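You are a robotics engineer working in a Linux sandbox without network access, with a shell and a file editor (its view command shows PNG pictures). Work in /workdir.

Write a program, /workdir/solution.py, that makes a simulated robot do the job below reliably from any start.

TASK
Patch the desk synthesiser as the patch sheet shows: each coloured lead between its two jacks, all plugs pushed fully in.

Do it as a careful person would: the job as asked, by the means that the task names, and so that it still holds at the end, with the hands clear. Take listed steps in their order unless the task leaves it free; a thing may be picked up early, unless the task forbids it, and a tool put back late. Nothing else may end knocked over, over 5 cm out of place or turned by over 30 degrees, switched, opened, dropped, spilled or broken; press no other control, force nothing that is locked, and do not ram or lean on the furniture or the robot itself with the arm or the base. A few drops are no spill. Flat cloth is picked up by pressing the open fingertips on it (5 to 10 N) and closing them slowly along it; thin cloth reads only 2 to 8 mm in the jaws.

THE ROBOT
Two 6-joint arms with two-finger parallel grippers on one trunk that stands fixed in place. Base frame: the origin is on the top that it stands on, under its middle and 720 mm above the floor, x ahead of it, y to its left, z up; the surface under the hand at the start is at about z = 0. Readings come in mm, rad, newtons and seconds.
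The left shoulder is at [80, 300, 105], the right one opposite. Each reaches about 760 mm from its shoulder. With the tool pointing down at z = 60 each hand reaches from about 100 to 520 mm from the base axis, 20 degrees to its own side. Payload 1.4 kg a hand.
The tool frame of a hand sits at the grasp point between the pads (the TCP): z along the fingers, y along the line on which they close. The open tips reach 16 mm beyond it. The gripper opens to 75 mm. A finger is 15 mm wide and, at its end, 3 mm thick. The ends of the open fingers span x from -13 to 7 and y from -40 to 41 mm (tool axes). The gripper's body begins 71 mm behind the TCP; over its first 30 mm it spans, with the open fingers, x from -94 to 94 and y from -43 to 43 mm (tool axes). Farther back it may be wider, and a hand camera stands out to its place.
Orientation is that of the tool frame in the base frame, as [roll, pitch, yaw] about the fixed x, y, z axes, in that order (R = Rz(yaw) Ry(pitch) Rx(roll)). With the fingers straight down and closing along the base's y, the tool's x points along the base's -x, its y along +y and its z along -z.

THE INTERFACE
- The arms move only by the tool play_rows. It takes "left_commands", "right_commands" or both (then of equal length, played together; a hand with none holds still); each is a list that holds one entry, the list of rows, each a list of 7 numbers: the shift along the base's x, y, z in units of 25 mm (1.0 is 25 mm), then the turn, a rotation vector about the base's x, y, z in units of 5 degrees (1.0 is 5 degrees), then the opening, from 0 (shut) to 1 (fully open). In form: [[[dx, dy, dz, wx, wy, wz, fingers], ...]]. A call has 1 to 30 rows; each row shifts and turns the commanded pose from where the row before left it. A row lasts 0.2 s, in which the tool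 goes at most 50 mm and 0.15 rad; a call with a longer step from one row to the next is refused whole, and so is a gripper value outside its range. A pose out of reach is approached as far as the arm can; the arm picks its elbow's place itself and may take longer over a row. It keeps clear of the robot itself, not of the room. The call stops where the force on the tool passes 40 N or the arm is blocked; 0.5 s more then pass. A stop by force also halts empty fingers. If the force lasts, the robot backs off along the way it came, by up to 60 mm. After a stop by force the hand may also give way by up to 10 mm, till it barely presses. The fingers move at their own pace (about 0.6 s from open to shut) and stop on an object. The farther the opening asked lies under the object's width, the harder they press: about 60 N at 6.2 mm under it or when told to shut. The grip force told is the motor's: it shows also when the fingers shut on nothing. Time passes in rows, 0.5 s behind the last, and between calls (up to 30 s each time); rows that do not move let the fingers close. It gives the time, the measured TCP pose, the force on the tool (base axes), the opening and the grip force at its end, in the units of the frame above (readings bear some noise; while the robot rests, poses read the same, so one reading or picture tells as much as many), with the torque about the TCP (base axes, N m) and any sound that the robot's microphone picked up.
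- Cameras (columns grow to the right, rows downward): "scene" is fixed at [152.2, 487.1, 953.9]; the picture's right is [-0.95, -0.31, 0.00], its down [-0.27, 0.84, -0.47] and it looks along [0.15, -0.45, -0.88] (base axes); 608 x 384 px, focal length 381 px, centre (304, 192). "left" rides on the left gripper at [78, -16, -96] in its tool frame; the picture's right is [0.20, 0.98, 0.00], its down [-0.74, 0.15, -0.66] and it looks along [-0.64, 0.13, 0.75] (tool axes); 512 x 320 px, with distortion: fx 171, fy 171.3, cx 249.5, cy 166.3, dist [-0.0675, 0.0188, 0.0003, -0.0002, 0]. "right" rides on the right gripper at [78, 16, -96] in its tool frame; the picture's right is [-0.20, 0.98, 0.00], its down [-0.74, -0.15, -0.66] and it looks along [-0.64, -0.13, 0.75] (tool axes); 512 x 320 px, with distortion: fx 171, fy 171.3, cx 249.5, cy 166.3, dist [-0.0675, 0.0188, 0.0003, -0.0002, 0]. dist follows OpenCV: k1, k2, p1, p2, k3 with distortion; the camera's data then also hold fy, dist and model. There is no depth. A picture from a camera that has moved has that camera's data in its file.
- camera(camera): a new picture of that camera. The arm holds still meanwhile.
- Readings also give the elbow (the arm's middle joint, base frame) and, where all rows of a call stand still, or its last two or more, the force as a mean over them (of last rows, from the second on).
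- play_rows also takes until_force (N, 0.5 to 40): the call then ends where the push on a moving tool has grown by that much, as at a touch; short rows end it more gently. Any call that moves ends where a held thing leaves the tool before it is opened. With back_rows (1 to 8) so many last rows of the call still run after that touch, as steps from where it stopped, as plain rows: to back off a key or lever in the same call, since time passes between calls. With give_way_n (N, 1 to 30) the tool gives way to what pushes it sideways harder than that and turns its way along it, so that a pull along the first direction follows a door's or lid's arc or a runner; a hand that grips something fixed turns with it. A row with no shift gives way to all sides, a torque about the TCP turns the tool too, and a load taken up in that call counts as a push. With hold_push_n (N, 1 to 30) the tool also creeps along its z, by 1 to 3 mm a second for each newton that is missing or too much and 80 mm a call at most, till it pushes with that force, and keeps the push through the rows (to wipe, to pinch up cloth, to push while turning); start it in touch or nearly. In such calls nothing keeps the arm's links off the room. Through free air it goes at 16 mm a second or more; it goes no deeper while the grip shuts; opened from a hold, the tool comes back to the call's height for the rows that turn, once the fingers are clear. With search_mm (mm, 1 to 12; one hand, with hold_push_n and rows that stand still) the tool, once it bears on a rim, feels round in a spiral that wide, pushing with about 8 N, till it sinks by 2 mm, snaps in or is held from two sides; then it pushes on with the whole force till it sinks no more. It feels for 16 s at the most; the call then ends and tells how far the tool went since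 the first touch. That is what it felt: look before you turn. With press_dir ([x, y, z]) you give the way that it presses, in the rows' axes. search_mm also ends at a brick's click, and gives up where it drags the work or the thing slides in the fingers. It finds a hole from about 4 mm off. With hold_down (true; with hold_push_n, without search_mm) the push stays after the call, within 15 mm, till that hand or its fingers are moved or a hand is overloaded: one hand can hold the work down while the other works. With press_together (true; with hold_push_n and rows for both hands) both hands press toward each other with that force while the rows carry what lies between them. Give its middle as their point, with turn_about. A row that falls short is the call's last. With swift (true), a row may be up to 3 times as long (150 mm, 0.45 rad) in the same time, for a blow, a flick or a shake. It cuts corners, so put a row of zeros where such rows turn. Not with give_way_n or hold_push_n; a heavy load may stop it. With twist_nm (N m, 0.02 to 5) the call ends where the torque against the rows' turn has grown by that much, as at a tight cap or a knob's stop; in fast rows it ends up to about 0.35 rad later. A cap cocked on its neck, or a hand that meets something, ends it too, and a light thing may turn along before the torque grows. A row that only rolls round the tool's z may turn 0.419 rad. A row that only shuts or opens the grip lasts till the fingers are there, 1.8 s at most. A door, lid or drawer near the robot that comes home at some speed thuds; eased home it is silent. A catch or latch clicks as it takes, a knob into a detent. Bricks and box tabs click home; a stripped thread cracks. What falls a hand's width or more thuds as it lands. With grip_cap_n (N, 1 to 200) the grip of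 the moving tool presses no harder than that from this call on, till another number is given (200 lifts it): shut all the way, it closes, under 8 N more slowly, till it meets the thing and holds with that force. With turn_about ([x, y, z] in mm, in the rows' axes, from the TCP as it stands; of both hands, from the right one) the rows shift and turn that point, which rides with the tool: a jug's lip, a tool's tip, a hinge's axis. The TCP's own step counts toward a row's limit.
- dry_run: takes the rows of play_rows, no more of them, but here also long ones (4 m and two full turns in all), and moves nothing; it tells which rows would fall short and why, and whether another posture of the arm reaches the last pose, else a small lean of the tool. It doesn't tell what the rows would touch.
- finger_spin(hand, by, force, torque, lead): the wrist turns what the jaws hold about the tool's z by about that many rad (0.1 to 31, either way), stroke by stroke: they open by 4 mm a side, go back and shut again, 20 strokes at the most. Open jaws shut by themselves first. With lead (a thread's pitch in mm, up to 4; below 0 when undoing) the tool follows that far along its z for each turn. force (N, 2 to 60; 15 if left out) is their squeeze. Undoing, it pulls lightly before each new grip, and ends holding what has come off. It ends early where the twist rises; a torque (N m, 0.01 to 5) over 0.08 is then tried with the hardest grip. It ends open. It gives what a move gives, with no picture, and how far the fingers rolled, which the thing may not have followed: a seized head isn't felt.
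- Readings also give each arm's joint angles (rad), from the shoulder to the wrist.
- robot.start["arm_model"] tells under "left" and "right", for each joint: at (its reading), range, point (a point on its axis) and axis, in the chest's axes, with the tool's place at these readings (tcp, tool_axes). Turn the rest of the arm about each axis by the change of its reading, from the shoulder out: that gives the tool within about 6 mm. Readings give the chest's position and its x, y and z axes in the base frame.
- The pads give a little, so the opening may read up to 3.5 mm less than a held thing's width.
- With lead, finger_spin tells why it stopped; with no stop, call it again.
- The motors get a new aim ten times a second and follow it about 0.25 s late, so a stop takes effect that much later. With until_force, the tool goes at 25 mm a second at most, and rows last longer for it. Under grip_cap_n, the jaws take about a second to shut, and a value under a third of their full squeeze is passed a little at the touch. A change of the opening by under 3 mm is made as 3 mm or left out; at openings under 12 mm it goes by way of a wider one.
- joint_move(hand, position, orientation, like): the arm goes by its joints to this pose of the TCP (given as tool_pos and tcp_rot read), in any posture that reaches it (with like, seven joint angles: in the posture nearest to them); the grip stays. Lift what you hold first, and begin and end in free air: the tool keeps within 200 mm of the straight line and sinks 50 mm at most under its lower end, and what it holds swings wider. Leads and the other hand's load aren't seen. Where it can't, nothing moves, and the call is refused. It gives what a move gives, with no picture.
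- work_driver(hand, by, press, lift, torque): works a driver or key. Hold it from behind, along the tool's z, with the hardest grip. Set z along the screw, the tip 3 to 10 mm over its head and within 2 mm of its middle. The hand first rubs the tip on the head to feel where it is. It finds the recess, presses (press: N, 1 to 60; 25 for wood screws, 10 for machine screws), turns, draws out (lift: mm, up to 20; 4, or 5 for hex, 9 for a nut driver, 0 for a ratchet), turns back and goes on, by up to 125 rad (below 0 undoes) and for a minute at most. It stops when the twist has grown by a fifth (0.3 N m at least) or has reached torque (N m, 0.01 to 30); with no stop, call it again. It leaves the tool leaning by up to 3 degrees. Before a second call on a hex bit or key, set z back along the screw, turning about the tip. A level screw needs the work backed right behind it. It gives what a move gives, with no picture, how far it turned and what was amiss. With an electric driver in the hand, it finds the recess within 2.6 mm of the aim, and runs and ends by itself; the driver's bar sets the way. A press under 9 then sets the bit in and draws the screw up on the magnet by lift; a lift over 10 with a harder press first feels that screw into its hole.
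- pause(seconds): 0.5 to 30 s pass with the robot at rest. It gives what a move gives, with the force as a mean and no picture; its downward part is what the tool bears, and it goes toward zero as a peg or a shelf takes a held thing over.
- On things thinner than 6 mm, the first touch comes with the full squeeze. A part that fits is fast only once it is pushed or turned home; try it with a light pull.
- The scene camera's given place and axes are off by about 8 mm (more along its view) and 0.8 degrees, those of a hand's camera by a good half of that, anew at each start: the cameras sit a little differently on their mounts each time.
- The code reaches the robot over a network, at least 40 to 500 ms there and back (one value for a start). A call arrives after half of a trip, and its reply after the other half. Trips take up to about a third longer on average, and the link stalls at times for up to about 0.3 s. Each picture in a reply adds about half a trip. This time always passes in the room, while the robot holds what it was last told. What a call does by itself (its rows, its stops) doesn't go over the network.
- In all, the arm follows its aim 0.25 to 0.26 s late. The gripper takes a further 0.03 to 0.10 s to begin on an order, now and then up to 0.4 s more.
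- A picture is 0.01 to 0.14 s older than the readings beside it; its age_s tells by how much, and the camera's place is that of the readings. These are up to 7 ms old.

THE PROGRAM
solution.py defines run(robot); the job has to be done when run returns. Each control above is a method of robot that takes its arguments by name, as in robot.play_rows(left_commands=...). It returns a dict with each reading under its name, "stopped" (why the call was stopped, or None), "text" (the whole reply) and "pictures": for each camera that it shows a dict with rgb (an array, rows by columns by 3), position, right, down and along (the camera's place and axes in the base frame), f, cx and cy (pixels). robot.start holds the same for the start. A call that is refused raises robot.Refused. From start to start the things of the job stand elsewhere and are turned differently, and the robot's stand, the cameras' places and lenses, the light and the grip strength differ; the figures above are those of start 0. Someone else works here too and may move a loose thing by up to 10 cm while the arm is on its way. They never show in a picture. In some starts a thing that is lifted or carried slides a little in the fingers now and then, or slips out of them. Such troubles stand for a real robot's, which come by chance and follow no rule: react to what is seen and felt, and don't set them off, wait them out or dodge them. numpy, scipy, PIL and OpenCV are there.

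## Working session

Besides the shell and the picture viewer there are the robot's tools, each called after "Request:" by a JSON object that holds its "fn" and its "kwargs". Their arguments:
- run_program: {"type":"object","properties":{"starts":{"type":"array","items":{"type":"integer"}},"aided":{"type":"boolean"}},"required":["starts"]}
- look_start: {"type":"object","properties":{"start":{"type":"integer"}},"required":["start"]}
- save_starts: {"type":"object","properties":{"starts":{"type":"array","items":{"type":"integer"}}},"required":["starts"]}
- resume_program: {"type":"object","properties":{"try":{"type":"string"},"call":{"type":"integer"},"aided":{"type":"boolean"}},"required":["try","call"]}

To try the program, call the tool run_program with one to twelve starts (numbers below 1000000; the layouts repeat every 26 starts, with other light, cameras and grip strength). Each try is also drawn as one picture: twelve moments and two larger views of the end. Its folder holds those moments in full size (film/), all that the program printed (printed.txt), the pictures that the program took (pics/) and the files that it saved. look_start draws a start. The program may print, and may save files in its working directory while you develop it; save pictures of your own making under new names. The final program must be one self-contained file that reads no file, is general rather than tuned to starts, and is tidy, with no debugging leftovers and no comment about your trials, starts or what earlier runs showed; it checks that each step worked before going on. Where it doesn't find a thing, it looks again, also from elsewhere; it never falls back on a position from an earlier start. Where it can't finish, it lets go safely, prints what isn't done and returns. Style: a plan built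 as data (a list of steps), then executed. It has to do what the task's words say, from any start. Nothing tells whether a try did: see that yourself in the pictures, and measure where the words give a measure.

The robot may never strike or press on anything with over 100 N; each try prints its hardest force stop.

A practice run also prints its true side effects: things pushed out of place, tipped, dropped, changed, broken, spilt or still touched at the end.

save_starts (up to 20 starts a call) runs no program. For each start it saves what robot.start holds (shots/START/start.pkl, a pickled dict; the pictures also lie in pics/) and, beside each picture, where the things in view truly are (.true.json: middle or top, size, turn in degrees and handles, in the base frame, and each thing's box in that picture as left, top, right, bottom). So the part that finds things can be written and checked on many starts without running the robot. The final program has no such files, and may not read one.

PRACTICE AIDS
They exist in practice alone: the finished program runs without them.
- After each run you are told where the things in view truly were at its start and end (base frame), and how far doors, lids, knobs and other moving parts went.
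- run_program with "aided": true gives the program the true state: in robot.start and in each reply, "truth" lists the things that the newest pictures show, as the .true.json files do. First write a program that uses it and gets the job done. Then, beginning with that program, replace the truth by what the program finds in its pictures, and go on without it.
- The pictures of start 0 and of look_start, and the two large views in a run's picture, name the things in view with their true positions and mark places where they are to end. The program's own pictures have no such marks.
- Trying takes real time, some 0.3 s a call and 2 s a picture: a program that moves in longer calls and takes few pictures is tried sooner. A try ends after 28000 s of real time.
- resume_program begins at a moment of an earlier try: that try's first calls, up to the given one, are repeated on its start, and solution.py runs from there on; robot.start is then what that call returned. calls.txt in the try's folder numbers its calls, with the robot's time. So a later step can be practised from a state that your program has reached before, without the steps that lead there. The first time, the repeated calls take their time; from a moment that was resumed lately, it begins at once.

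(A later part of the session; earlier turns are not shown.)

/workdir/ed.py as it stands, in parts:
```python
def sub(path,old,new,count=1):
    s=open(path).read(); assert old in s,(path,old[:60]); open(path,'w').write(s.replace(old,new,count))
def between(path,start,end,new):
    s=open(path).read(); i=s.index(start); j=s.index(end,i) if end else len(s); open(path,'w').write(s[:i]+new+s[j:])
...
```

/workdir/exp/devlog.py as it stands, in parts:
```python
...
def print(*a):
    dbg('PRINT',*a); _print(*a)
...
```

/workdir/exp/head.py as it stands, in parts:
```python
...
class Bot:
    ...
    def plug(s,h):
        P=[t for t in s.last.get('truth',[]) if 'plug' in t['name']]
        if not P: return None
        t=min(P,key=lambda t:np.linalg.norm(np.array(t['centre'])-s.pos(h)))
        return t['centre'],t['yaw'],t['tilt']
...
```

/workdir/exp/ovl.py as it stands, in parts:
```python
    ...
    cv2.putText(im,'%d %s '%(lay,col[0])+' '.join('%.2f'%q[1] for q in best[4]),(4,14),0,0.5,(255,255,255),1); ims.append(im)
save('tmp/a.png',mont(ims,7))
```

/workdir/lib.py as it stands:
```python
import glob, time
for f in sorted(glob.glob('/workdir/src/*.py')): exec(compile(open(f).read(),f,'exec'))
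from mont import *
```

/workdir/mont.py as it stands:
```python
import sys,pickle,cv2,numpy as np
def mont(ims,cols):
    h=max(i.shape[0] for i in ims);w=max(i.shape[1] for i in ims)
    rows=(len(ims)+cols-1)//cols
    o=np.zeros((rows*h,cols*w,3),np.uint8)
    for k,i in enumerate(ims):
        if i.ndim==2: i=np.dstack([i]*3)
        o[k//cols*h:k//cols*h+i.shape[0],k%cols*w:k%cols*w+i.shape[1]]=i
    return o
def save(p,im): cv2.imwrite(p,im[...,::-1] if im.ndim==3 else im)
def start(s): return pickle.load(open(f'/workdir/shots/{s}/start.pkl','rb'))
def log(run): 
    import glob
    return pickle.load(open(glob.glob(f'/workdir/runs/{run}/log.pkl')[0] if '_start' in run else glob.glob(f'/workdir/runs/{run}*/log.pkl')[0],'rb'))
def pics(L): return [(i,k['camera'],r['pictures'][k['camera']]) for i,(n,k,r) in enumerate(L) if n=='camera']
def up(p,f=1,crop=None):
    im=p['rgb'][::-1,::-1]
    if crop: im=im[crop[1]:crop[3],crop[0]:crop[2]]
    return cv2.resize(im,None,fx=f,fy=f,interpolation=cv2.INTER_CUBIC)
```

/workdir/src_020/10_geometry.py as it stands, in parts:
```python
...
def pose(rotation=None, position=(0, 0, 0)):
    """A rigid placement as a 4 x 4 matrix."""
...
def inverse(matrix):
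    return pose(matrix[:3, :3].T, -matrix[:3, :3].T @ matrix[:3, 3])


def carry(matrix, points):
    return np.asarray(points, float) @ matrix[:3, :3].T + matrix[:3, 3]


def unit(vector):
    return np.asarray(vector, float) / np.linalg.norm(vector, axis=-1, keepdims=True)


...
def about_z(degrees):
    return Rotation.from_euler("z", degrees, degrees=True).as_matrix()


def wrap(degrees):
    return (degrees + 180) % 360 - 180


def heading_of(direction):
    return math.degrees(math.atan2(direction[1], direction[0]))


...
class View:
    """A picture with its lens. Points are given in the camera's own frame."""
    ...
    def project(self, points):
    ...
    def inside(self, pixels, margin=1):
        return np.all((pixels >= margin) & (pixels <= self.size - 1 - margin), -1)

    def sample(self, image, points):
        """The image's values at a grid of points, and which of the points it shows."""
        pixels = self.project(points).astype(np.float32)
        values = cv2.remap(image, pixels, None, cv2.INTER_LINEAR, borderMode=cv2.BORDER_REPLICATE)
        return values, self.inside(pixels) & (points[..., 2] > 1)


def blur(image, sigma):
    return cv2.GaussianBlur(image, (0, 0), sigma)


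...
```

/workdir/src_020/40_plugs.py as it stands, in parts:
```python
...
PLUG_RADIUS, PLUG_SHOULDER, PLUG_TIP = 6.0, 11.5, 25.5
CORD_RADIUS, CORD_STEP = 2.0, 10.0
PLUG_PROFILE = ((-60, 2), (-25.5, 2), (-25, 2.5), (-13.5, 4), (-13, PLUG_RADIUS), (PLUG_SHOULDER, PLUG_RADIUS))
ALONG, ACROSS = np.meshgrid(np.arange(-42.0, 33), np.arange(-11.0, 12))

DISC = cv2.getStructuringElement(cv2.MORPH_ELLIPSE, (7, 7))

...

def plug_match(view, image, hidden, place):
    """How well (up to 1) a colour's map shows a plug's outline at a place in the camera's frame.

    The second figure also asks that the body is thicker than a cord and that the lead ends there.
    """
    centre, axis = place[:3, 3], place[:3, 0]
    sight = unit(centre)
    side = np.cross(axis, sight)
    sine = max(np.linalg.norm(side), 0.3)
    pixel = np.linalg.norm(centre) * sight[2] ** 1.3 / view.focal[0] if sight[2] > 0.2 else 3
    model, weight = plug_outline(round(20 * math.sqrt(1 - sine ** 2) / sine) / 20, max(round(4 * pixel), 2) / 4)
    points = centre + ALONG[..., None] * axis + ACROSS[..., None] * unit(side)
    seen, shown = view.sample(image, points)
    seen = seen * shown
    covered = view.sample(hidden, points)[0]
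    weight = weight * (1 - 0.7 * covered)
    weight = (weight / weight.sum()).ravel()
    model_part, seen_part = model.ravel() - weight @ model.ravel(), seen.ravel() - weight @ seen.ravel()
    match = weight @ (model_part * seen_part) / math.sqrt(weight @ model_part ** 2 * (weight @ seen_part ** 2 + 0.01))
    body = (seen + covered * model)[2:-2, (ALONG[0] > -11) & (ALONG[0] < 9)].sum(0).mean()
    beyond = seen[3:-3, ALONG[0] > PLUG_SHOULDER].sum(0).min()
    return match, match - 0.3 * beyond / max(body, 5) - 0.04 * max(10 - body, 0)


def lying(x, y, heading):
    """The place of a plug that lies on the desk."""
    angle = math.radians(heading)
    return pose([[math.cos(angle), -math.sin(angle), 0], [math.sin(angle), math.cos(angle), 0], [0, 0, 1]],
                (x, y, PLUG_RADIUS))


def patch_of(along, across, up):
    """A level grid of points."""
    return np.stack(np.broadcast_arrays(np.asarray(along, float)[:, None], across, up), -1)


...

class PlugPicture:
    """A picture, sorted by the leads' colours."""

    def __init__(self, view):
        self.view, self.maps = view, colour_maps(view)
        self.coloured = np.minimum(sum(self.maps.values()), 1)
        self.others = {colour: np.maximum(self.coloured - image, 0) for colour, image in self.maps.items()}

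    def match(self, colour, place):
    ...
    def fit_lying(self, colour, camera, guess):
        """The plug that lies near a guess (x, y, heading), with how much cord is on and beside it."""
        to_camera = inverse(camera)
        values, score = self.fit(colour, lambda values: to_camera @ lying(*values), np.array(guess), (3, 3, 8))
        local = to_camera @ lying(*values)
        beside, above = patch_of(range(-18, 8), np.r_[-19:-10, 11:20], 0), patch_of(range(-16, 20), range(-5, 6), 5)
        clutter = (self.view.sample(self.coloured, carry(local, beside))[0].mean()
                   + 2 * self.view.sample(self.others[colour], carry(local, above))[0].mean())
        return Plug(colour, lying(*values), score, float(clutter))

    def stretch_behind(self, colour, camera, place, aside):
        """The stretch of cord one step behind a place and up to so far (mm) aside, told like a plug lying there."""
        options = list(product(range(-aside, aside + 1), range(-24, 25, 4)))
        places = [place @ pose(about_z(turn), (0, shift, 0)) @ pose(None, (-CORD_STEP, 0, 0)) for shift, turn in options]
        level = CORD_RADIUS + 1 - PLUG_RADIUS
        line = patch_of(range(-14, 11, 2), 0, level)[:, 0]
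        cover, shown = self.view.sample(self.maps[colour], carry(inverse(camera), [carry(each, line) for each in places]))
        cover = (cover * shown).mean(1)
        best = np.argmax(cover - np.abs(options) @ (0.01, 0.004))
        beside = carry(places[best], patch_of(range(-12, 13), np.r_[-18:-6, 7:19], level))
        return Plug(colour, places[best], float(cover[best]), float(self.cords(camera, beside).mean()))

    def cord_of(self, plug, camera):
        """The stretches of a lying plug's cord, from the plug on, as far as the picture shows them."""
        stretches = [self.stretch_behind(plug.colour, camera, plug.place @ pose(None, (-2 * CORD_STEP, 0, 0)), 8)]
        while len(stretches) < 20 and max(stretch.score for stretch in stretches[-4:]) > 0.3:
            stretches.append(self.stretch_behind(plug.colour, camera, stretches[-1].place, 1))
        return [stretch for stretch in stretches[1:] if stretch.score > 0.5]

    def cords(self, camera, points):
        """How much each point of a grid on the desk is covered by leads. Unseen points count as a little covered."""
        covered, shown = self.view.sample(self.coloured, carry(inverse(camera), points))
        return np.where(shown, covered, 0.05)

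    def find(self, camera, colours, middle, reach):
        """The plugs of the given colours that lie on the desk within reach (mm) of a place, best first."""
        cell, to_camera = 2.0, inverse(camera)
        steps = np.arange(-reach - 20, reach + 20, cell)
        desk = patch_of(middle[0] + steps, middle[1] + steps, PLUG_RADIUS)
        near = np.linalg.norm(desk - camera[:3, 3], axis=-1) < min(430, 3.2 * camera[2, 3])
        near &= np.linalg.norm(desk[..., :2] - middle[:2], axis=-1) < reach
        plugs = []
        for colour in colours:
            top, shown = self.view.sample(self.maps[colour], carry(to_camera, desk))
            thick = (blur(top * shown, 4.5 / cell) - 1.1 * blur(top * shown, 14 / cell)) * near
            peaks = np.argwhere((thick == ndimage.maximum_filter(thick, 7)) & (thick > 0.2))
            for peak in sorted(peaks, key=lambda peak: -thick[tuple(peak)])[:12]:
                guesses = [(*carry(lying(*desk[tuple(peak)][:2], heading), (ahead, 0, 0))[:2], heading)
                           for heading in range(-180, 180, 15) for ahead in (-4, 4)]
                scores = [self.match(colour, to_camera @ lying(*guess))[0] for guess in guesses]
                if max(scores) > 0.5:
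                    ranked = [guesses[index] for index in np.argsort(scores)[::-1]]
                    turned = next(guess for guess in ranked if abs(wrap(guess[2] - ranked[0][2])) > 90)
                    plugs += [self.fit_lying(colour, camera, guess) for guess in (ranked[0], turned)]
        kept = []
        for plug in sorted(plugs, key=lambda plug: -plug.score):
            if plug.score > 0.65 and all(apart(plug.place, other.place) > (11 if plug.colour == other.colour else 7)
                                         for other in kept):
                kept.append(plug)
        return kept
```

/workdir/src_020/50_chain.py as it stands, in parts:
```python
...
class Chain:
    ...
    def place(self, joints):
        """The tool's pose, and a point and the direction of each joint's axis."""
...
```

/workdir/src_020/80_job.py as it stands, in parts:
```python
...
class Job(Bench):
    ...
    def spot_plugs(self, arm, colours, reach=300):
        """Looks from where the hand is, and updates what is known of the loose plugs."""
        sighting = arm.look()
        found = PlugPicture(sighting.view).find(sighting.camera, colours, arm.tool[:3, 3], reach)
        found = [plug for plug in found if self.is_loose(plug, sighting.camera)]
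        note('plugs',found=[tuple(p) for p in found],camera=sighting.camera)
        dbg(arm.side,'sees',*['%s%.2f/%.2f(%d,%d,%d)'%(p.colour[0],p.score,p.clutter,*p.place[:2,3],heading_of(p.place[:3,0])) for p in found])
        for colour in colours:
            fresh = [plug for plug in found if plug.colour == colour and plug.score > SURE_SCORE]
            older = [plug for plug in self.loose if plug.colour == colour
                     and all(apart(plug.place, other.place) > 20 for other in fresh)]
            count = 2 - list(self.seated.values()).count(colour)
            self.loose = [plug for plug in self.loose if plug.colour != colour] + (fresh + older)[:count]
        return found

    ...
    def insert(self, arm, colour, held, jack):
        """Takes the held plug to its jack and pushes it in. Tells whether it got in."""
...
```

```bash
cd /workdir && cat > exp/sub.py <<'E'
import sys,pickle,random; sys.path.insert(0,'/workdir')
from lib import *
S=pickle.load(open('/workdir/tmp/set.pkl','rb')); random.seed(1)
pairs,rest=[],[]
for r,i,pic,cam,T in S:
    v=View(pic); vis=[]
    for t in T:
        if t[1][2]<10:
            pts=carry(inverse(cam)@lying(*t[1][:2],t[2]),[(-28,0,0),(14,0,0)])
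            if (pts[:,2]>10).all() and v.inside(v.project(pts)).all() and np.linalg.norm(t[1]-cam[:3,3])<330:
                vis.append((t,min([np.linalg.norm(t[1]-u[1]) for u in T if u is not t and u[0]==t[0]],default=999)))
    pc={t[0] for t,d in vis if d<20}
    if pc: pairs.append((r,i,pic,cam,T,vis,sorted(pc)))
    else: rest.append((r,i,pic,cam,T,vis,sorted(set([t[0] for t,d in vis][:1]+[random.choice(['blue','orange','yellow','blue','orange','red','green'])]))))
print(len(pairs),len(rest),Counter(p[0] for p in pairs))
random.shuffle(rest); random.shuffle(pairs)
pickle.dump(pairs[:110]+rest[:190],open('/workdir/tmp/sub.pkl','wb'))
E
cat > exp/ev.py <<'E'
import sys,pickle; sys.path.insert(0,'/workdir')
from lib import *
from multiprocessing import Pool
cv2.setNumThreads(1)
S=pickle.load(open('/workdir/tmp/sub.pkl','rb'))
def one(k):
    r,i,pic,cam,T,vis,cols=S[k]; pp=PlugPicture(View(pic))
    tool=cam[:3,3]+cam[:3,2]*100
    t0=time.process_time(); F=pp.find(cam,cols,tool,300); dt=time.process_time()-t0
    out=[];used=set()
    for t,d in vis:
        if t[0] not in cols: continue
        c=[(j,p) for j,p in enumerate(F) if p.colour==t[0] and abs(wrap(heading_of(p.place[:3,0])-t[2]))<25]
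        c=[(j,p,(p.place[:3,3]-t[1])@lying(0,0,t[2])[:3,:2]) for j,p in c]
        c=sorted([x for x in c if abs(x[2][0])<14 and abs(x[2][1])<7],key=lambda x:abs(x[2][1]))
        if c: used.add(c[0][0]); out.append(('pair' if d<20 else 'single',c[0][1].score,c[0][1].clutter,*c[0][2],r,i,t[0]))
        else: out.append(('pair' if d<20 else 'single',0,0,0,0,r,i,t[0]))
    for j,p in enumerate(F):
        if j not in used:
            near=min([np.linalg.norm(p.place[:2,3]-t[1][:2]) for t in T if t[0]==p.colour and t[1][2]<10 and abs(wrap(heading_of(p.place[:3,0])-t[2]))<25],default=999)
            seat=min([np.linalg.norm(np.cross(t[1]-cam[:3,3],unit(p.place[:3,3]-cam[:3,3]))) for t in T if t[0]==p.colour and t[1][2]>=10],default=999)
            if near>16 and seat>16: out.append(('false',p.score,p.clutter,*p.place[:2,3],r,i,p.colour))
    return out,dt
with Pool(2) as P: R=P.map(one,range(len(S)),4)
O=[o for r,_ in R for o in r]; print('time %.2f'%np.mean([d for _,d in R]))
pickle.dump(O,open('/workdir/tmp/ev.pkl','wb'))
for kind in ('single','pair','false'):
    a=np.array([o[1:5] for o in O if o[0]==kind],float)
    print(kind,len(a),'score hist',np.histogram(a[:,0],[0,.1,.7,.75,.8,.85,.9,1.1])[0])
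    if kind!='false':
        g=a[a[:,0]>.8]; print('   err along/across rms',np.sqrt((g[:,2:]**2).mean(0)).round(1),'clutter pct',np.percentile(g[:,1],[5,25,50,75,90,97]).round(2))
for o in sorted([o for o in O if o[0]=='false'],key=lambda o:-o[1])[:14]: print('%.2f/%.2f (%d,%d)'%o[1:5],*o[5:])
E
python3 exp/sub.py && time python3 exp/ev.py
```

```text
65 1715 Counter({'020_start10': 37, '018_start7': 12, '020_start20': 8, '020_start22': 3, '020_start25': 3, '017_start1': 2})
time 0.41
single 192 score hist [ 22   4   3   1   2   3 157]
   err along/across rms [1.5 1.3] clutter pct [0.   0.   0.   0.04 0.23 0.31]
pair 118 score hist [84  9  8  6  3  3  5]
   err along/across rms [1.  1.1] clutter pct [0.38 0.43 0.44 0.49 0.52 0.65]
false 57 score hist [ 0 19 10 10  3  4 11]
0.96/0.50 (300,-251) 017_start9 266 orange
0.96/0.00 (384,-434) 018_start9 148 green
0.96/0.24 (298,-273) 017_start9 266 orange
0.95/0.00 (418,-271) 018_start24 125 green
0.95/0.00 (383,-376) 017_start21 162 green
0.95/0.00 (399,-236) 018_start7 402 green
0.95/0.00 (512,-249) 020_start8 168 green
0.95/0.00 (452,-335) 017_start1 237 green
0.95/0.36 (205,-182) 017_start9 1109 orange
0.94/0.00 (476,-369) 017_start1 237 green
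0.93/0.00 (450,-295) 017_start6 352 orange
0.87/0.08 (283,-239) 017_start9 520 orange
0.87/0.59 (281,-238) 017_start9 791 orange
0.87/0.00 (421,-281) 017_start1 1496 orange
real	0m58.989s
user	1m51.019s
sys	0m4.612s
```

```bash
cd /workdir && cat ed.py && sed -i 's/if near>16 and seat>16/if near>32 and seat>16/; s/abs(x\[2\]\[0\])<14 and abs(x\[2\]\[1\])<7/abs(x[2][0])<24 and abs(x[2][1])<(6 if d<20 else 18)/' exp/ev.py && python3 - <<'E'
from ed import *
between(P,'''    weight = weight * (1 - 0.7 * covered)''','''    body = (seen + covered''','''    weight = weight * (1 - 0.7 * covered)
    match = likeness(model, seen, weight)
    for way in (1, -1):
        twin = seen[way * ACROSS[:, 0] > 8][:, BODY].mean()
        if twin > 0.5:
            match = max(match, likeness(model, seen, weight * (way * ACROSS < PLUG_RADIUS)) - 0.04 - 0.2 * (1 - twin))
''')
sub(P,'''def plug_match(view''','''def likeness(model, seen, weight):
    """The weighted correlation of two pictures."""
    weight = (weight / weight.sum()).ravel()
    model, seen = model.ravel() - weight @ model.ravel(), seen.ravel() - weight @ seen.ravel()
    return weight @ (model * seen) / math.sqrt(weight @ model ** 2 * (weight @ seen ** 2 + 0.01))


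def plug_match(view''')
sub(P,'''(ALONG[0] > -11) & (ALONG[0] < 9)]''','''BODY]''')
sub(P,'''np.arange(-11.0, 12))
''','''np.arange(-11.0, 12))
BODY = (ALONG[0] > -11) & (ALONG[0] < 9)
''')
sub(P,'''    The second figure also asks''','''    A side on which the lead's other plug touches it is left out.
    The second figure also asks''')
between(P,'''                guesses = [(*carry(lying(*desk''','''        kept = []''','''                plugs += self.fit_blob(colour, camera, desk[tuple(peak)][:2])
''')
sub(P,'''    def stretch_behind(''','''    def fit_blob(self, colour, camera, middle):
        """The plugs that a blob of colour may be: one pointing either way, or two side by side."""
        def ranked(places):
            scored = [(self.match(colour, inverse(camera) @ place)[0], place) for place in places]
            return [place for score, place in sorted(scored, key=lambda each: -each[0]) if score > 0.45]

        places = ranked([lying(*middle, heading) @ pose(None, (*shift, 0)) for heading in range(-180, 180, 15)
                         for shift in ((-4, 0), (4, 0), (0, 6), (0, -6))])
        turned = [place for place in places if place[:3, 0] @ places[0][:3, 0] < 0]
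        plugs = [self.fit_lying(colour, camera, place) for place in places[:1] + turned[:1]]
        if plugs:
            best = max(plugs, key=lambda plug: plug.score).place
            twins = ranked([best @ pose(about_z(turn), (ahead, aside, 0))
                            for ahead, aside, turn in product((-6, 0, 6), (-13, 13), (-10, 0, 10))])
            plugs += [self.fit_lying(colour, camera, place) for place in twins[:1]]
        return plugs

    def stretch_behind(''')
sub(P,'''"""The plug that lies near a guess (x, y, heading), with how much cord is on and beside it."""''','''"""The plug that lies near a guessed place, with how much cord is on and beside it."""''')
sub(P,'''np.array(guess), (3, 3, 8))''','''
                                 np.array([*guess[:2, 3], heading_of(guess[:3, 0])]), (3, 3, 8))''')
sub(P,'''lying(*values), 
''','''lying(*values),
''')
sub(P,'(11 if plug.colour == other.colour else 7)','(9 if plug.colour == other.colour else 7)')
sub(P,'''cell, to_camera = 2.0, inverse(camera)''','''cell = 2.0''')
sub(P,'''self.maps[colour], carry(to_camera, desk))''','''self.maps[colour], carry(inverse(camera), desk))''')
E
time python3 exp/ev.py
```

```text
def sub(path,old,new,count=1):
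    s=open(path).read(); assert old in s,(path,old[:60]); open(path,'w').write(s.replace(old,new,count))
def between(path,start,end,new):
    s=open(path).read(); i=s.index(start); j=s.index(end,i) if end else len(s); open(path,'w').write(s[:i]+new+s[j:])
B,I,J,P,A,R='src/70_bench.py','src/75_insertion.py','src/80_job.py','src/40_plugs.py','src/60_arm.py','src/90_run.py'
time 0.62
single 192 score hist [ 18   4   3   2   4   4 157]
   err along/across rms [1.9 1.4] clutter pct [0.   0.   0.   0.05 0.24 0.31]
pair 118 score hist [33  0  0  2  4 23 56]
   err along/across rms [1.3 1.4] clutter pct [0.4  0.43 0.46 0.48 0.5  0.67]
false 196 score hist [ 0 39 35 54 53  4 11]
0.96/0.50 (300,-251) 017_start9 266 orange
0.96/0.00 (384,-434) 018_start9 148 green
0.96/0.24 (298,-273) 017_start9 266 orange
0.95/0.00 (418,-271) 018_start24 125 green
0.95/0.00 (383,-376) 017_start21 162 green
0.95/0.00 (399,-236) 018_start7 402 green
0.95/0.00 (512,-249) 020_start8 168 green
0.95/0.00 (452,-335) 017_start1 237 green
0.95/0.36 (205,-182) 017_start9 1109 orange
0.94/0.00 (476,-369) 017_start1 237 green
0.93/0.00 (450,-295) 017_start6 352 orange
0.87/0.08 (283,-239) 017_start9 520 orange
0.87/0.59 (281,-238) 017_start9 791 orange
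0.87/0.00 (421,-281) 017_start1 1496 orange
real	1m26.360s
user	2m45.245s
sys	0m3.805s
```

```bash
cd /workdir && sed -i 's/abs(wrap(heading_of(p.place\[:3,0\])-t\[2\]))<25\],default/abs(wrap(2*(heading_of(p.place[:3,0])-t[2])))<50],default/' exp/ev.py && cat > exp/evshow.py <<'E'
import sys,pickle; sys.path.insert(0,'/workdir')
from lib import *
S={(s[0],s[1]):s for s in pickle.load(open('/workdir/tmp/sub.pkl','rb'))}; O=pickle.load(open('/workdir/tmp/ev.pkl','rb'))
ims=[]
def crop(s,pt,txt):
    v=View(s[2]); c=v.project(carry(inverse(s[3]),pt)); im=cv2.getRectSubPix(v.rgb,(64,64),tuple(map(float,c)))[::-1,::-1]
    im=cv2.resize(im,None,fx=2,fy=2,interpolation=cv2.INTER_CUBIC); im=(255*(im/255.)**0.7).astype(np.uint8); cv2.putText(im,txt,(2,11),0,.36,(255,255,255)); cv2.circle(im,(64,64),1,(255,0,255),-1); return im
seen=Counter()
for o in sorted([o for o in O if o[0]=='false' and o[1]>float(sys.argv[1])],key=lambda o:-o[1]):
    seen[o[5],o[6]]+=1
    if seen[o[5],o[6]]<=1 and len(ims)<48: ims.append(crop(S[o[5],o[6]],(o[3],o[4],6),'F%s%.2f %d,%d'%(o[7][0],o[1],o[3],o[4])))
done=set()
for o in [o for o in O if o[0]!='false' and o[1]<0.8]:
    s=S[o[5],o[6]]
    if (o[5],o[6],o[7]) in done or len(ims)>=96: continue
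    done.add((o[5],o[6],o[7]))
    t=next(t for t,d in s[5] if t[0]==o[7]); ims.append(crop(s,t[1],'M%s%.2f %s:%d'%(o[0][0],o[1],o[5][1:3]+'_'+o[5][9:],o[6])))
save('tmp/a.png',mont(ims,12))
E
python3 exp/evshow.py 0.76
```

```text
(no output)
```

View /workdir/tmp/a.png

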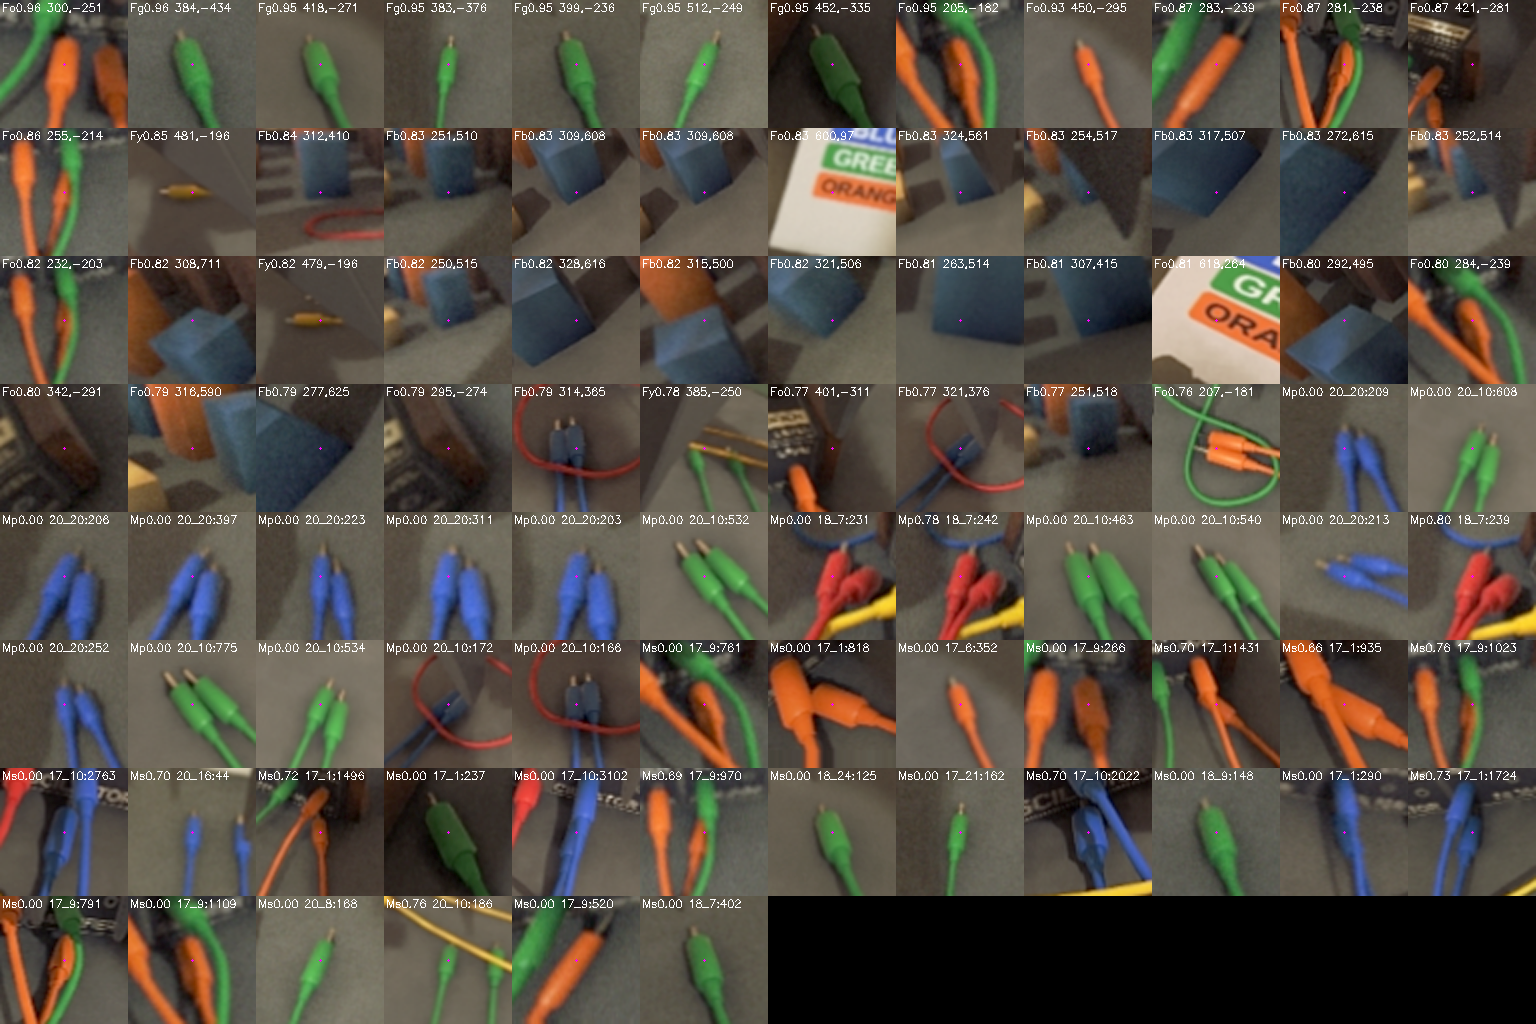

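```bash
cd /workdir && python3 - <<'E'
from ed import *
sub(P,'''        twin = seen[way * ACROSS[:, 0] > 8][:, BODY].mean()
        if twin > 0.5:''','''        out = way * ACROSS[:, 0]
        twin = seen[out > 7][:, BODY].mean() - seen[out > 3][:, ALONG[0] < -28].mean(1).min()
        if twin > 0.5:''')
sub(P,'''match = max(match, likeness(model, seen, weight * (way * ACROSS < PLUG_RADIUS)) - 0.04 - 0.2 * (1 - twin))''','''match = max(match, likeness(model, seen, weight * (out < PLUG_RADIUS)[:, None]) - 0.24 + 0.2 * twin)''')
sub('exp/ev.py',"abs(wrap(heading_of(p.place[:3,0])-t[2]))<25]","abs(wrap(2*(heading_of(p.place[:3,0])-t[2])))<50]")
sub('exp/ev.py',"for o in sorted(","best=Counter()\nfor o in O:\n    if o[0]=='pair': best[o[5:]]=max(best[o[5:]],o[1])\nprint('best of pair',np.histogram(list(best.values()),[0,.1,.7,.75,.8,.85,.9,1.1])[0],[k for k in best if best[k]<.8])\nfor o in sorted(")
E
time python3 exp/ev.py;python3 exp/evshow.py 0.72
```

```text
time 0.61
single 192 score hist [  5   5   3   4   3   6 166]
   err along/across rms [1.8 1.4] clutter pct [0.   0.   0.   0.05 0.25 0.39]
pair 118 score hist [31  2  2  3  3 25 52]
   err along/across rms [1.3 1.4] clutter pct [0.4  0.43 0.45 0.48 0.5  0.68]
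false 114 score hist [ 0 42 25 24 21  1  1]
best of pair [16  1  1  3  1 11 32] [('020_start20', 209, 'blue'), ('020_start10', 608, 'green'), ('020_start20', 206, 'blue'), ('020_start20', 397, 'blue'), ('020_start20', 223, 'blue'), ('020_start20', 311, 'blue'), ('020_start20', 203, 'blue'), ('020_start10', 532, 'green'), ('018_start7', 231, 'red'), ('018_start7', 242, 'red'), ('020_start10', 504, 'green'), ('020_start10', 463, 'green'), ('020_start10', 540, 'green'), ('020_start20', 213, 'blue'), ('018_start7', 239, 'red'), ('020_start20', 252, 'blue'), ('020_start10', 775, 'green'), ('018_start7', 234, 'red'), ('020_start10', 534, 'green'), ('020_start10', 172, 'blue'), ('020_start10', 166, 'blue')]
0.95/0.00 (418,-271) 018_start24 125 green
0.87/0.00 (421,-281) 017_start1 1496 orange
0.84/0.89 (312,410) 017_start1 192 blue
0.83/0.79 (251,510) 020_start20 206 blue
0.83/0.51 (309,608) 020_start10 194 blue
0.83/0.51 (309,608) 020_start10 164 blue
0.83/0.51 (329,553) 017_start12 473 blue
0.83/0.50 (317,507) 017_start5 185 blue
0.83/0.50 (271,615) 018_start7 271 blue
0.83/0.50 (323,608) 017_start10 133 blue
0.82/0.50 (321,506) 020_start16 44 blue
0.82/0.51 (340,552) 017_start12 473 blue
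0.82/0.84 (251,514) 020_start20 311 blue
0.81/0.50 (263,514) 018_start22 163 blue
real	1m25.291s
user	2m42.955s
sys	0m4.086s
```

View /workdir/tmp/a.png

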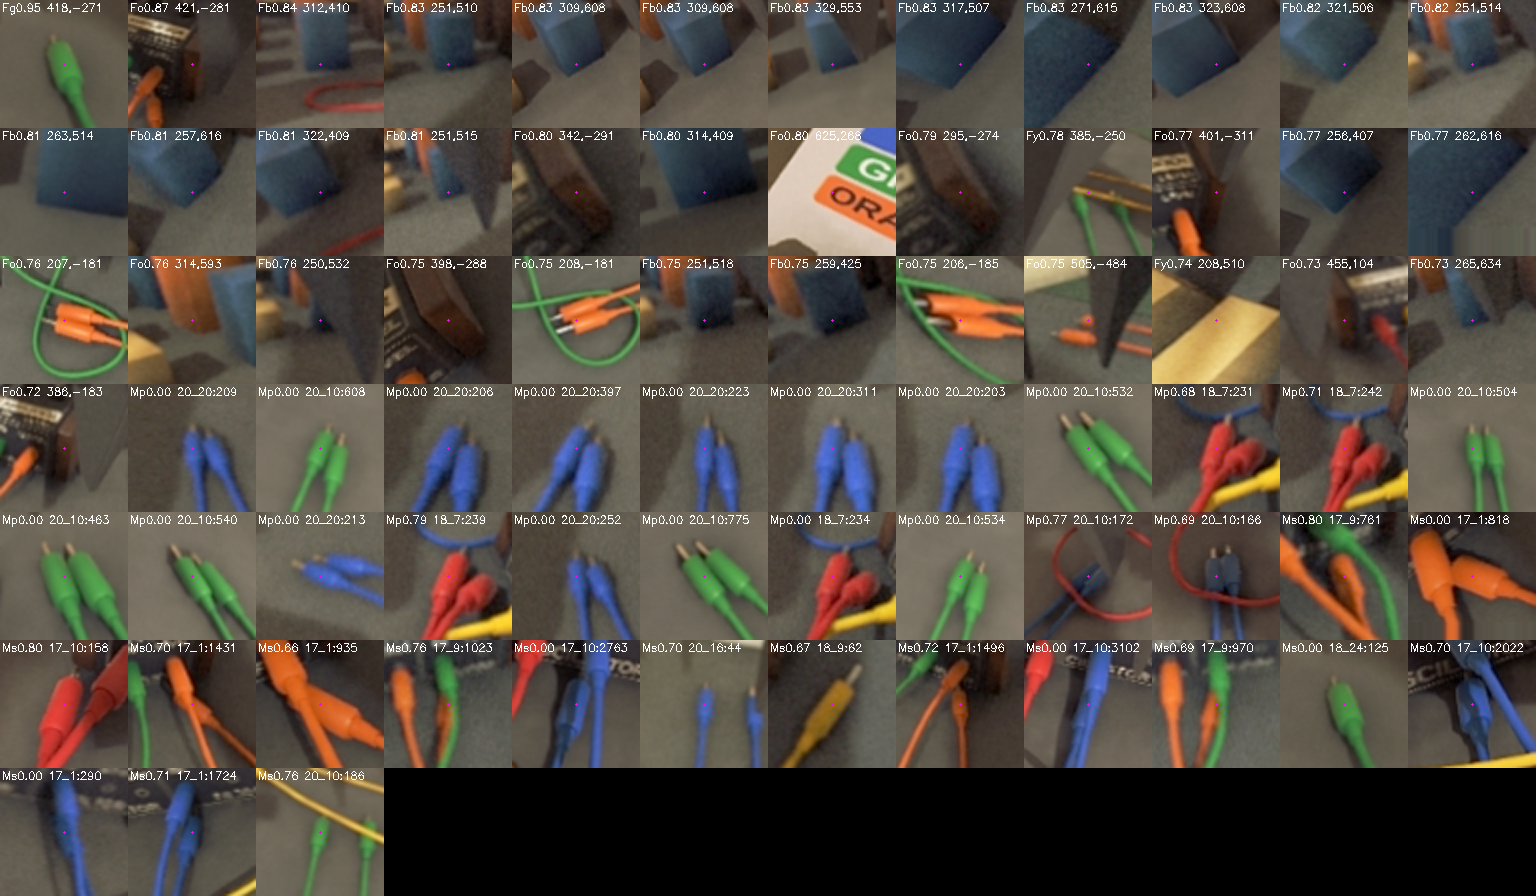

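```bash
cd /workdir && cat > exp/ev1.py <<'E'
import sys,pickle; sys.path.insert(0,'/workdir')
from lib import *
S={(s[0],s[1]):s for s in pickle.load(open('/workdir/tmp/sub.pkl','rb'))}
f=lambda p:'%.2f/%.2f(%d,%d,%d)'%(p.score,p.clutter,*p.place[:2,3],heading_of(p.place[:3,0]))
ims=[]
for key in [('020_start20', 209), ('020_start10', 608), ('020_start20', 206), ('020_start10', 463), ('020_start10', 504), ('020_start20', 213)]:
    r,i,pic,cam,T,vis,cols=S[key]; pp=PlugPicture(View(pic)); c=cols[0]
    ts=[t for t,d in vis if t[0]==c]
    print(key,[(t[1].round(),t[2]) for t in ts])
    for t in ts:
        p=pp.fit_lying(c,cam,lying(*t[1][:2],t[2])); print('  from truth',f(p),np.round(pp.match(c,inverse(cam)@p.place),2))
    print('  blob',[f(p) for p in pp.fit_blob(c,cam,np.mean([t[1][:2] for t in ts],0))])
    print('  find',[f(p) for p in pp.find(cam,[c],cam[:3,3]+cam[:3,2]*100,300)])
    g=carry(inverse(cam)@lying(*ts[0][1][:2],ts[0][2]),patch_of(np.arange(40,-70,-.4),np.arange(40,-40,-.4),0))
    ims.append(np.repeat((255*pp.view.sample(pp.maps[c],g)[0]).astype(np.uint8)[...,None],3,2))
save('tmp/a.png',mont(ims,6))
E
python3 exp/ev1.py
```

```text
('020_start20', 209) [(array([227., 288.,   6.]), 40.0), (array([227., 270.,   6.]), 50.0)]
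  from truth 0.89/0.39(226,285,40) [0.89 0.89]
  from truth 0.83/0.41(227,269,51) [0.84 0.83]
  blob ['0.89/0.38(226,285,40)', '0.59/0.28(222,282,-136)', '0.84/0.41(227,269,51)']
  find ['0.71/0.31(231,283,81)']
('020_start10', 608) [(array([ 221., -135.,    6.]), -14.0), (array([ 212., -146.,    6.]), -8.0)]
  from truth 0.92/0.44(221,-136,-14) [0.92 0.92]
  from truth 0.90/0.42(212,-146,-7) [0.9 0.9]
  blob ['0.92/0.44(220,-136,-15)', '0.70/0.29(221,-145,-138)', '0.90/0.43(211,-146,-7)']
  find ['0.70/0.39(224,-142,42)']
('020_start20', 206) [(array([227., 288.,   6.]), 40.0), (array([227., 270.,   6.]), 50.0)]
  from truth 0.89/0.36(226,287,40) [0.89 0.89]
  from truth 0.82/0.39(226,270,52) [0.84 0.82]
  blob ['0.62/0.27(220,282,-136)', '0.68/0.29(230,284,77)']
  find ['0.83/0.79(251,510,177)', '0.67/0.30(230,285,82)']
('020_start10', 463) [(array([ 352., -160.,    6.]), -19.0), (array([ 342., -170.,    6.]), -15.0)]
  from truth 0.92/0.43(352,-157,-19) [0.92 0.92]
  from truth 0.91/0.38(343,-166,-14) [0.91 0.91]
  blob ['0.68/0.28(353,-166,-141)', '0.65/0.33(354,-163,19)']
  find ['0.68/0.28(353,-166,-141)']
('020_start10', 504) [(array([ 273., -208.,    6.]), -2.0), (array([ 274., -222.,    6.]), 1.0)]
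  from truth 0.92/0.46(273,-210,-3) [0.92 0.92]
  from truth 0.92/0.46(274,-222,1) [0.92 0.92]
  blob ['0.92/0.46(273,-210,-3)', '0.62/0.48(267,-210,179)', '0.92/0.46(274,-222,1)']
  find ['0.69/0.39(282,-216,93)']
('020_start20', 213) [(array([227., 288.,   6.]), 40.0), (array([227., 270.,   6.]), 50.0)]
  from truth 0.83/0.44(227,285,39) [0.83 0.83]
  from truth 0.84/0.44(228,269,49) [0.84 0.84]
  blob ['0.83/0.44(227,285,39)', '0.58/0.37(220,280,-138)', '0.84/0.44(228,269,50)']
  find ['0.69/0.35(232,284,87)']
```

View /workdir/tmp/a.png

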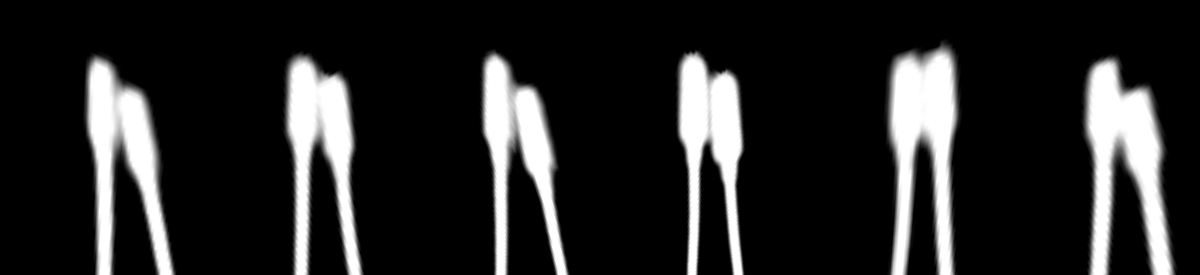

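```bash
cd /workdir && python3 - <<'E'
from ed import *
between(P,'''        places = ranked([lying(*middle''','''        return plugs

    def stretch''','''        places = ranked([lying(*middle, heading) @ pose(None, (ahead, aside, 0))
                         for heading, ahead, aside in product(range(-180, 180, 15), (-9, -3, 4), (-7, 0, 7))])
        plugs = []
        while places and len(plugs) < 3:
            plugs.append(self.fit_lying(colour, camera, places[0]))
            places = [place for place in places if place[:3, 0] @ places[0][:3, 0] < 0.7]
        if plugs:
            best = max(plugs, key=lambda plug: plug.score).place
            twins = ranked([best @ pose(about_z(turn), (ahead, aside, 0))
                            for ahead, aside, turn in product((-10, -3, 3, 10), (-13, 13), (-10, 0, 10))])
            plugs += [self.fit_lying(colour, camera, place) for place in twins[:1]]
''')
sub(P,'one pointing either way, or two side by side','one pointing any way, or two side by side')
between(P,'''            top, shown = self.view.sample(self.maps[colour], carry(inverse(camera), desk))''','''            peaks = ''','''            top = np.multiply(*self.view.sample(self.maps[colour], carry(inverse(camera), desk)))
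            bulk = ndimage.maximum_filter(ndimage.distance_transform_edt(top > 0.4), 31) * cell
            thick = (blur(top, 4.5 / cell) - 1.1 * blur(top, 14 / cell)) * near * (bulk < 19)
''')
E
time python3 exp/ev.py;python3 exp/evshow.py 0.68
```

```text
time 0.92
single 192 score hist [  5   5   2   4   3   6 167]
   err along/across rms [1.4 1.4] clutter pct [0.   0.   0.   0.05 0.26 0.41]
pair 118 score hist [ 3  1  0  4 11 35 64]
   err along/across rms [1.2 1.4] clutter pct [0.39 0.41 0.44 0.47 0.5  0.61]
false 74 score hist [ 0 38 18 12  4  1  1]
best of pair [ 2  1  0  2  3 18 39] [('018_start7', 231, 'red'), ('018_start7', 242, 'red'), ('018_start7', 239, 'red'), ('018_start7', 234, 'red'), ('020_start10', 172, 'blue')]
0.95/0.00 (418,-271) 018_start24 125 green
0.87/0.00 (421,-281) 017_start1 1496 orange
0.85/0.55 (172,710) 018_start22 163 blue
0.83/0.52 (329,553) 017_start12 473 blue
0.82/0.51 (340,552) 017_start12 473 blue
0.81/0.81 (252,514) 020_start20 397 blue
0.80/0.01 (342,-291) 017_start9 863 orange
0.80/0.43 (625,269) 017_start10 1565 orange
0.79/0.00 (295,-274) 017_start9 1053 orange
0.78/0.44 (256,708) 017_start10 1565 orange
0.78/0.27 (385,-250) 020_start10 180 yellow
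0.77/0.68 (261,516) 020_start20 397 blue
0.77/0.01 (401,-311) 017_start1 1431 orange
0.76/0.50 (262,616) 018_start7 347 blue
real	2m4.008s
user	4m0.551s
sys	0m3.862s
```

View /workdir/tmp/a.png

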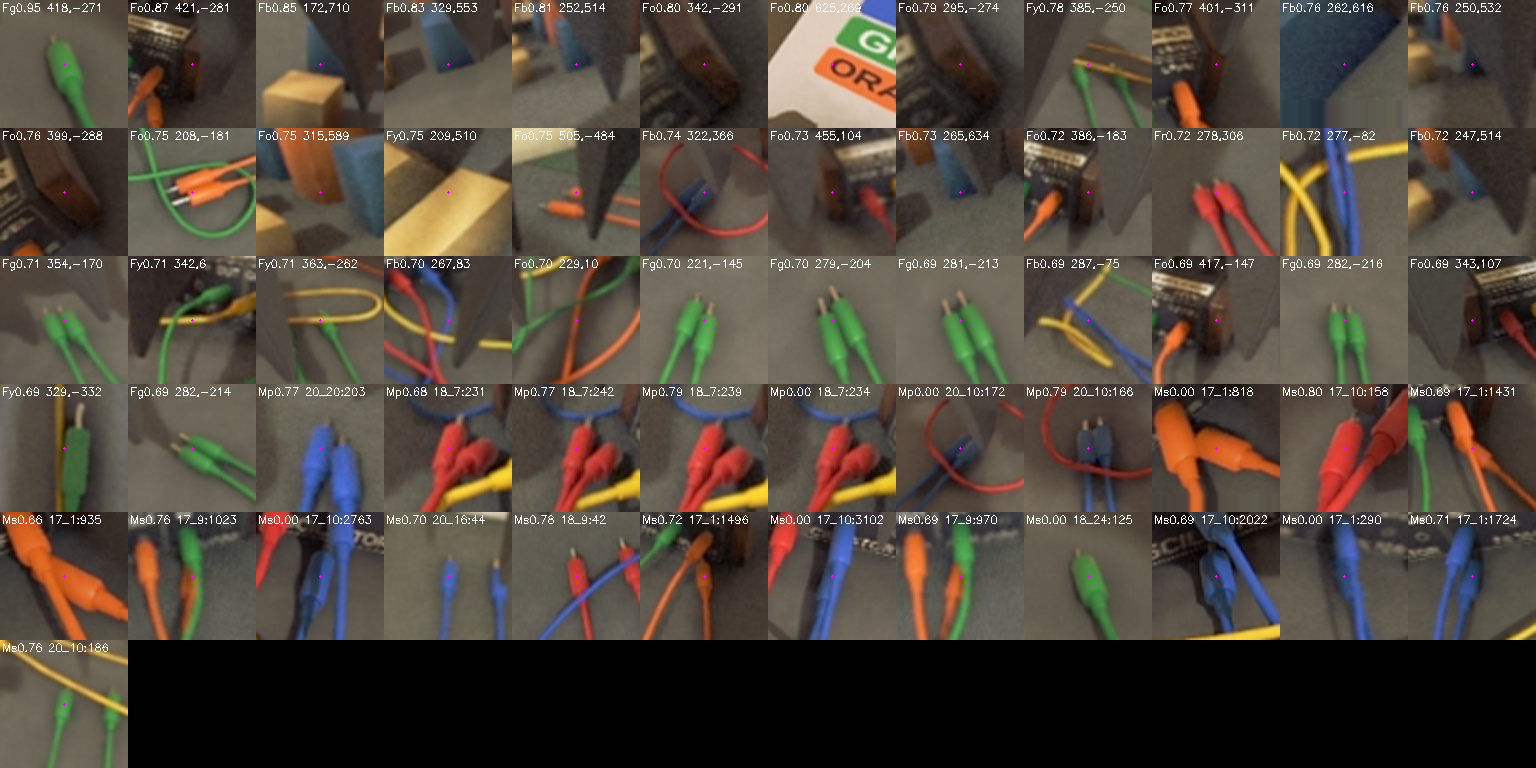

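```bash
cd /workdir && python3 - <<'E'
from ed import *
between(P,'''        line = patch_of(range(-14, 11, 2), 0, level)[:, 0]''','''        best = np.argmax(cover''','''        lines = patch_of(range(-14, 11, 2), (0, 7, -7), level).reshape(-1, 3)
        own = np.multiply(*self.view.sample(self.maps[colour], carry(inverse(camera), [carry(each, lines) for each in places])))
        cover = own.reshape(len(places), -1, 3).mean(1) @ (1, -0.5, -0.5)
''')
between(P,'''    def cord_of(self''','''    def cords(self''','''    def cord_of(self, plug, camera, count=20):
        """The stretches of a lying plug's cord, from the plug on, as far as the picture shows them."""
        stretches = [self.stretch_behind(plug.colour, camera, plug.place @ pose(None, (-2 * CORD_STEP, 0, 0)), 8)]
        while len(stretches) < count and max(stretch.score for stretch in stretches[-4:]) > 0.3:
            stretches.append(self.stretch_behind(plug.colour, camera, stretches[-1].place, 1))
        return [stretch for stretch in stretches[1:] if stretch.score > 0.5]

    def lacks_cord(self, plug, camera):
        """Whether the picture shows the desk behind a seeming plug, but no thin cord there."""
        shown = self.view.sample(self.coloured, carry(inverse(camera) @ plug.place, [[(-55, 0, 0)]]))[1].all()
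        return shown and max((stretch.score for stretch in self.cord_of(plug, camera, 6)), default=0) < 0.65

''')
between(P,'''        kept = []''',None,'''        plugs = [plug._replace(score=plug.score - 0.13 * self.lacks_cord(plug, camera)) for plug in plugs if plug.score > 0.65]
        kept = []
        for plug in sorted(plugs, key=lambda plug: -plug.score):
            if plug.score > 0.65 and not any(overlap(plug, other) for other in kept):
                kept.append(plug)
        return kept
''')
sub(P,'''class PlugPicture:''','''def overlap(plug, other):
    """Whether two findings can't both be plugs."""
    ahead, aside, _ = carry(inverse(other.place), plug.place[:3, 3])
    return abs(ahead) < 20 and abs(aside) < 8


class PlugPicture:''')
E
time python3 exp/ev.py;python3 exp/evshow.py 0.65
```

```text
time 0.99
single 192 score hist [  5   5   4   2   4   5 167]
   err along/across rms [1.9 1.2] clutter pct [0.   0.   0.   0.05 0.25 0.5 ]
pair 118 score hist [ 3  0  1  4 11 35 64]
   err along/across rms [1.2 1.4] clutter pct [0.39 0.41 0.44 0.47 0.5  0.61]
false 24 score hist [ 0 14  8  1  0  0  1]
best of pair [ 2  0  1  2  3 18 39] [('018_start7', 231, 'red'), ('018_start7', 242, 'red'), ('018_start7', 239, 'red'), ('018_start7', 234, 'red'), ('020_start10', 172, 'blue')]
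0.95/0.00 (418,-271) 018_start24 125 green
0.76/0.50 (271,616) 018_start7 347 blue
0.75/0.56 (209,510) 017_start21 459 yellow
0.74/0.00 (421,-281) 017_start1 1496 orange
0.72/0.55 (172,710) 018_start22 163 blue
0.72/0.16 (277,-82) 017_start1 290 blue
0.72/0.32 (247,514) 020_start20 223 blue
0.71/0.18 (254,519) 020_start20 223 blue
0.70/0.04 (267,83) 018_start22 430 blue
0.70/0.16 (229,10) 017_start10 981 orange
0.70/0.52 (329,553) 017_start12 473 blue
0.69/0.31 (223,137) 018_start22 430 red
0.69/0.09 (287,-75) 017_start1 803 blue
0.69/0.87 (329,-332) 020_start17 39 yellow
real	2m12.996s
user	4m18.009s
sys	0m4.144s
```

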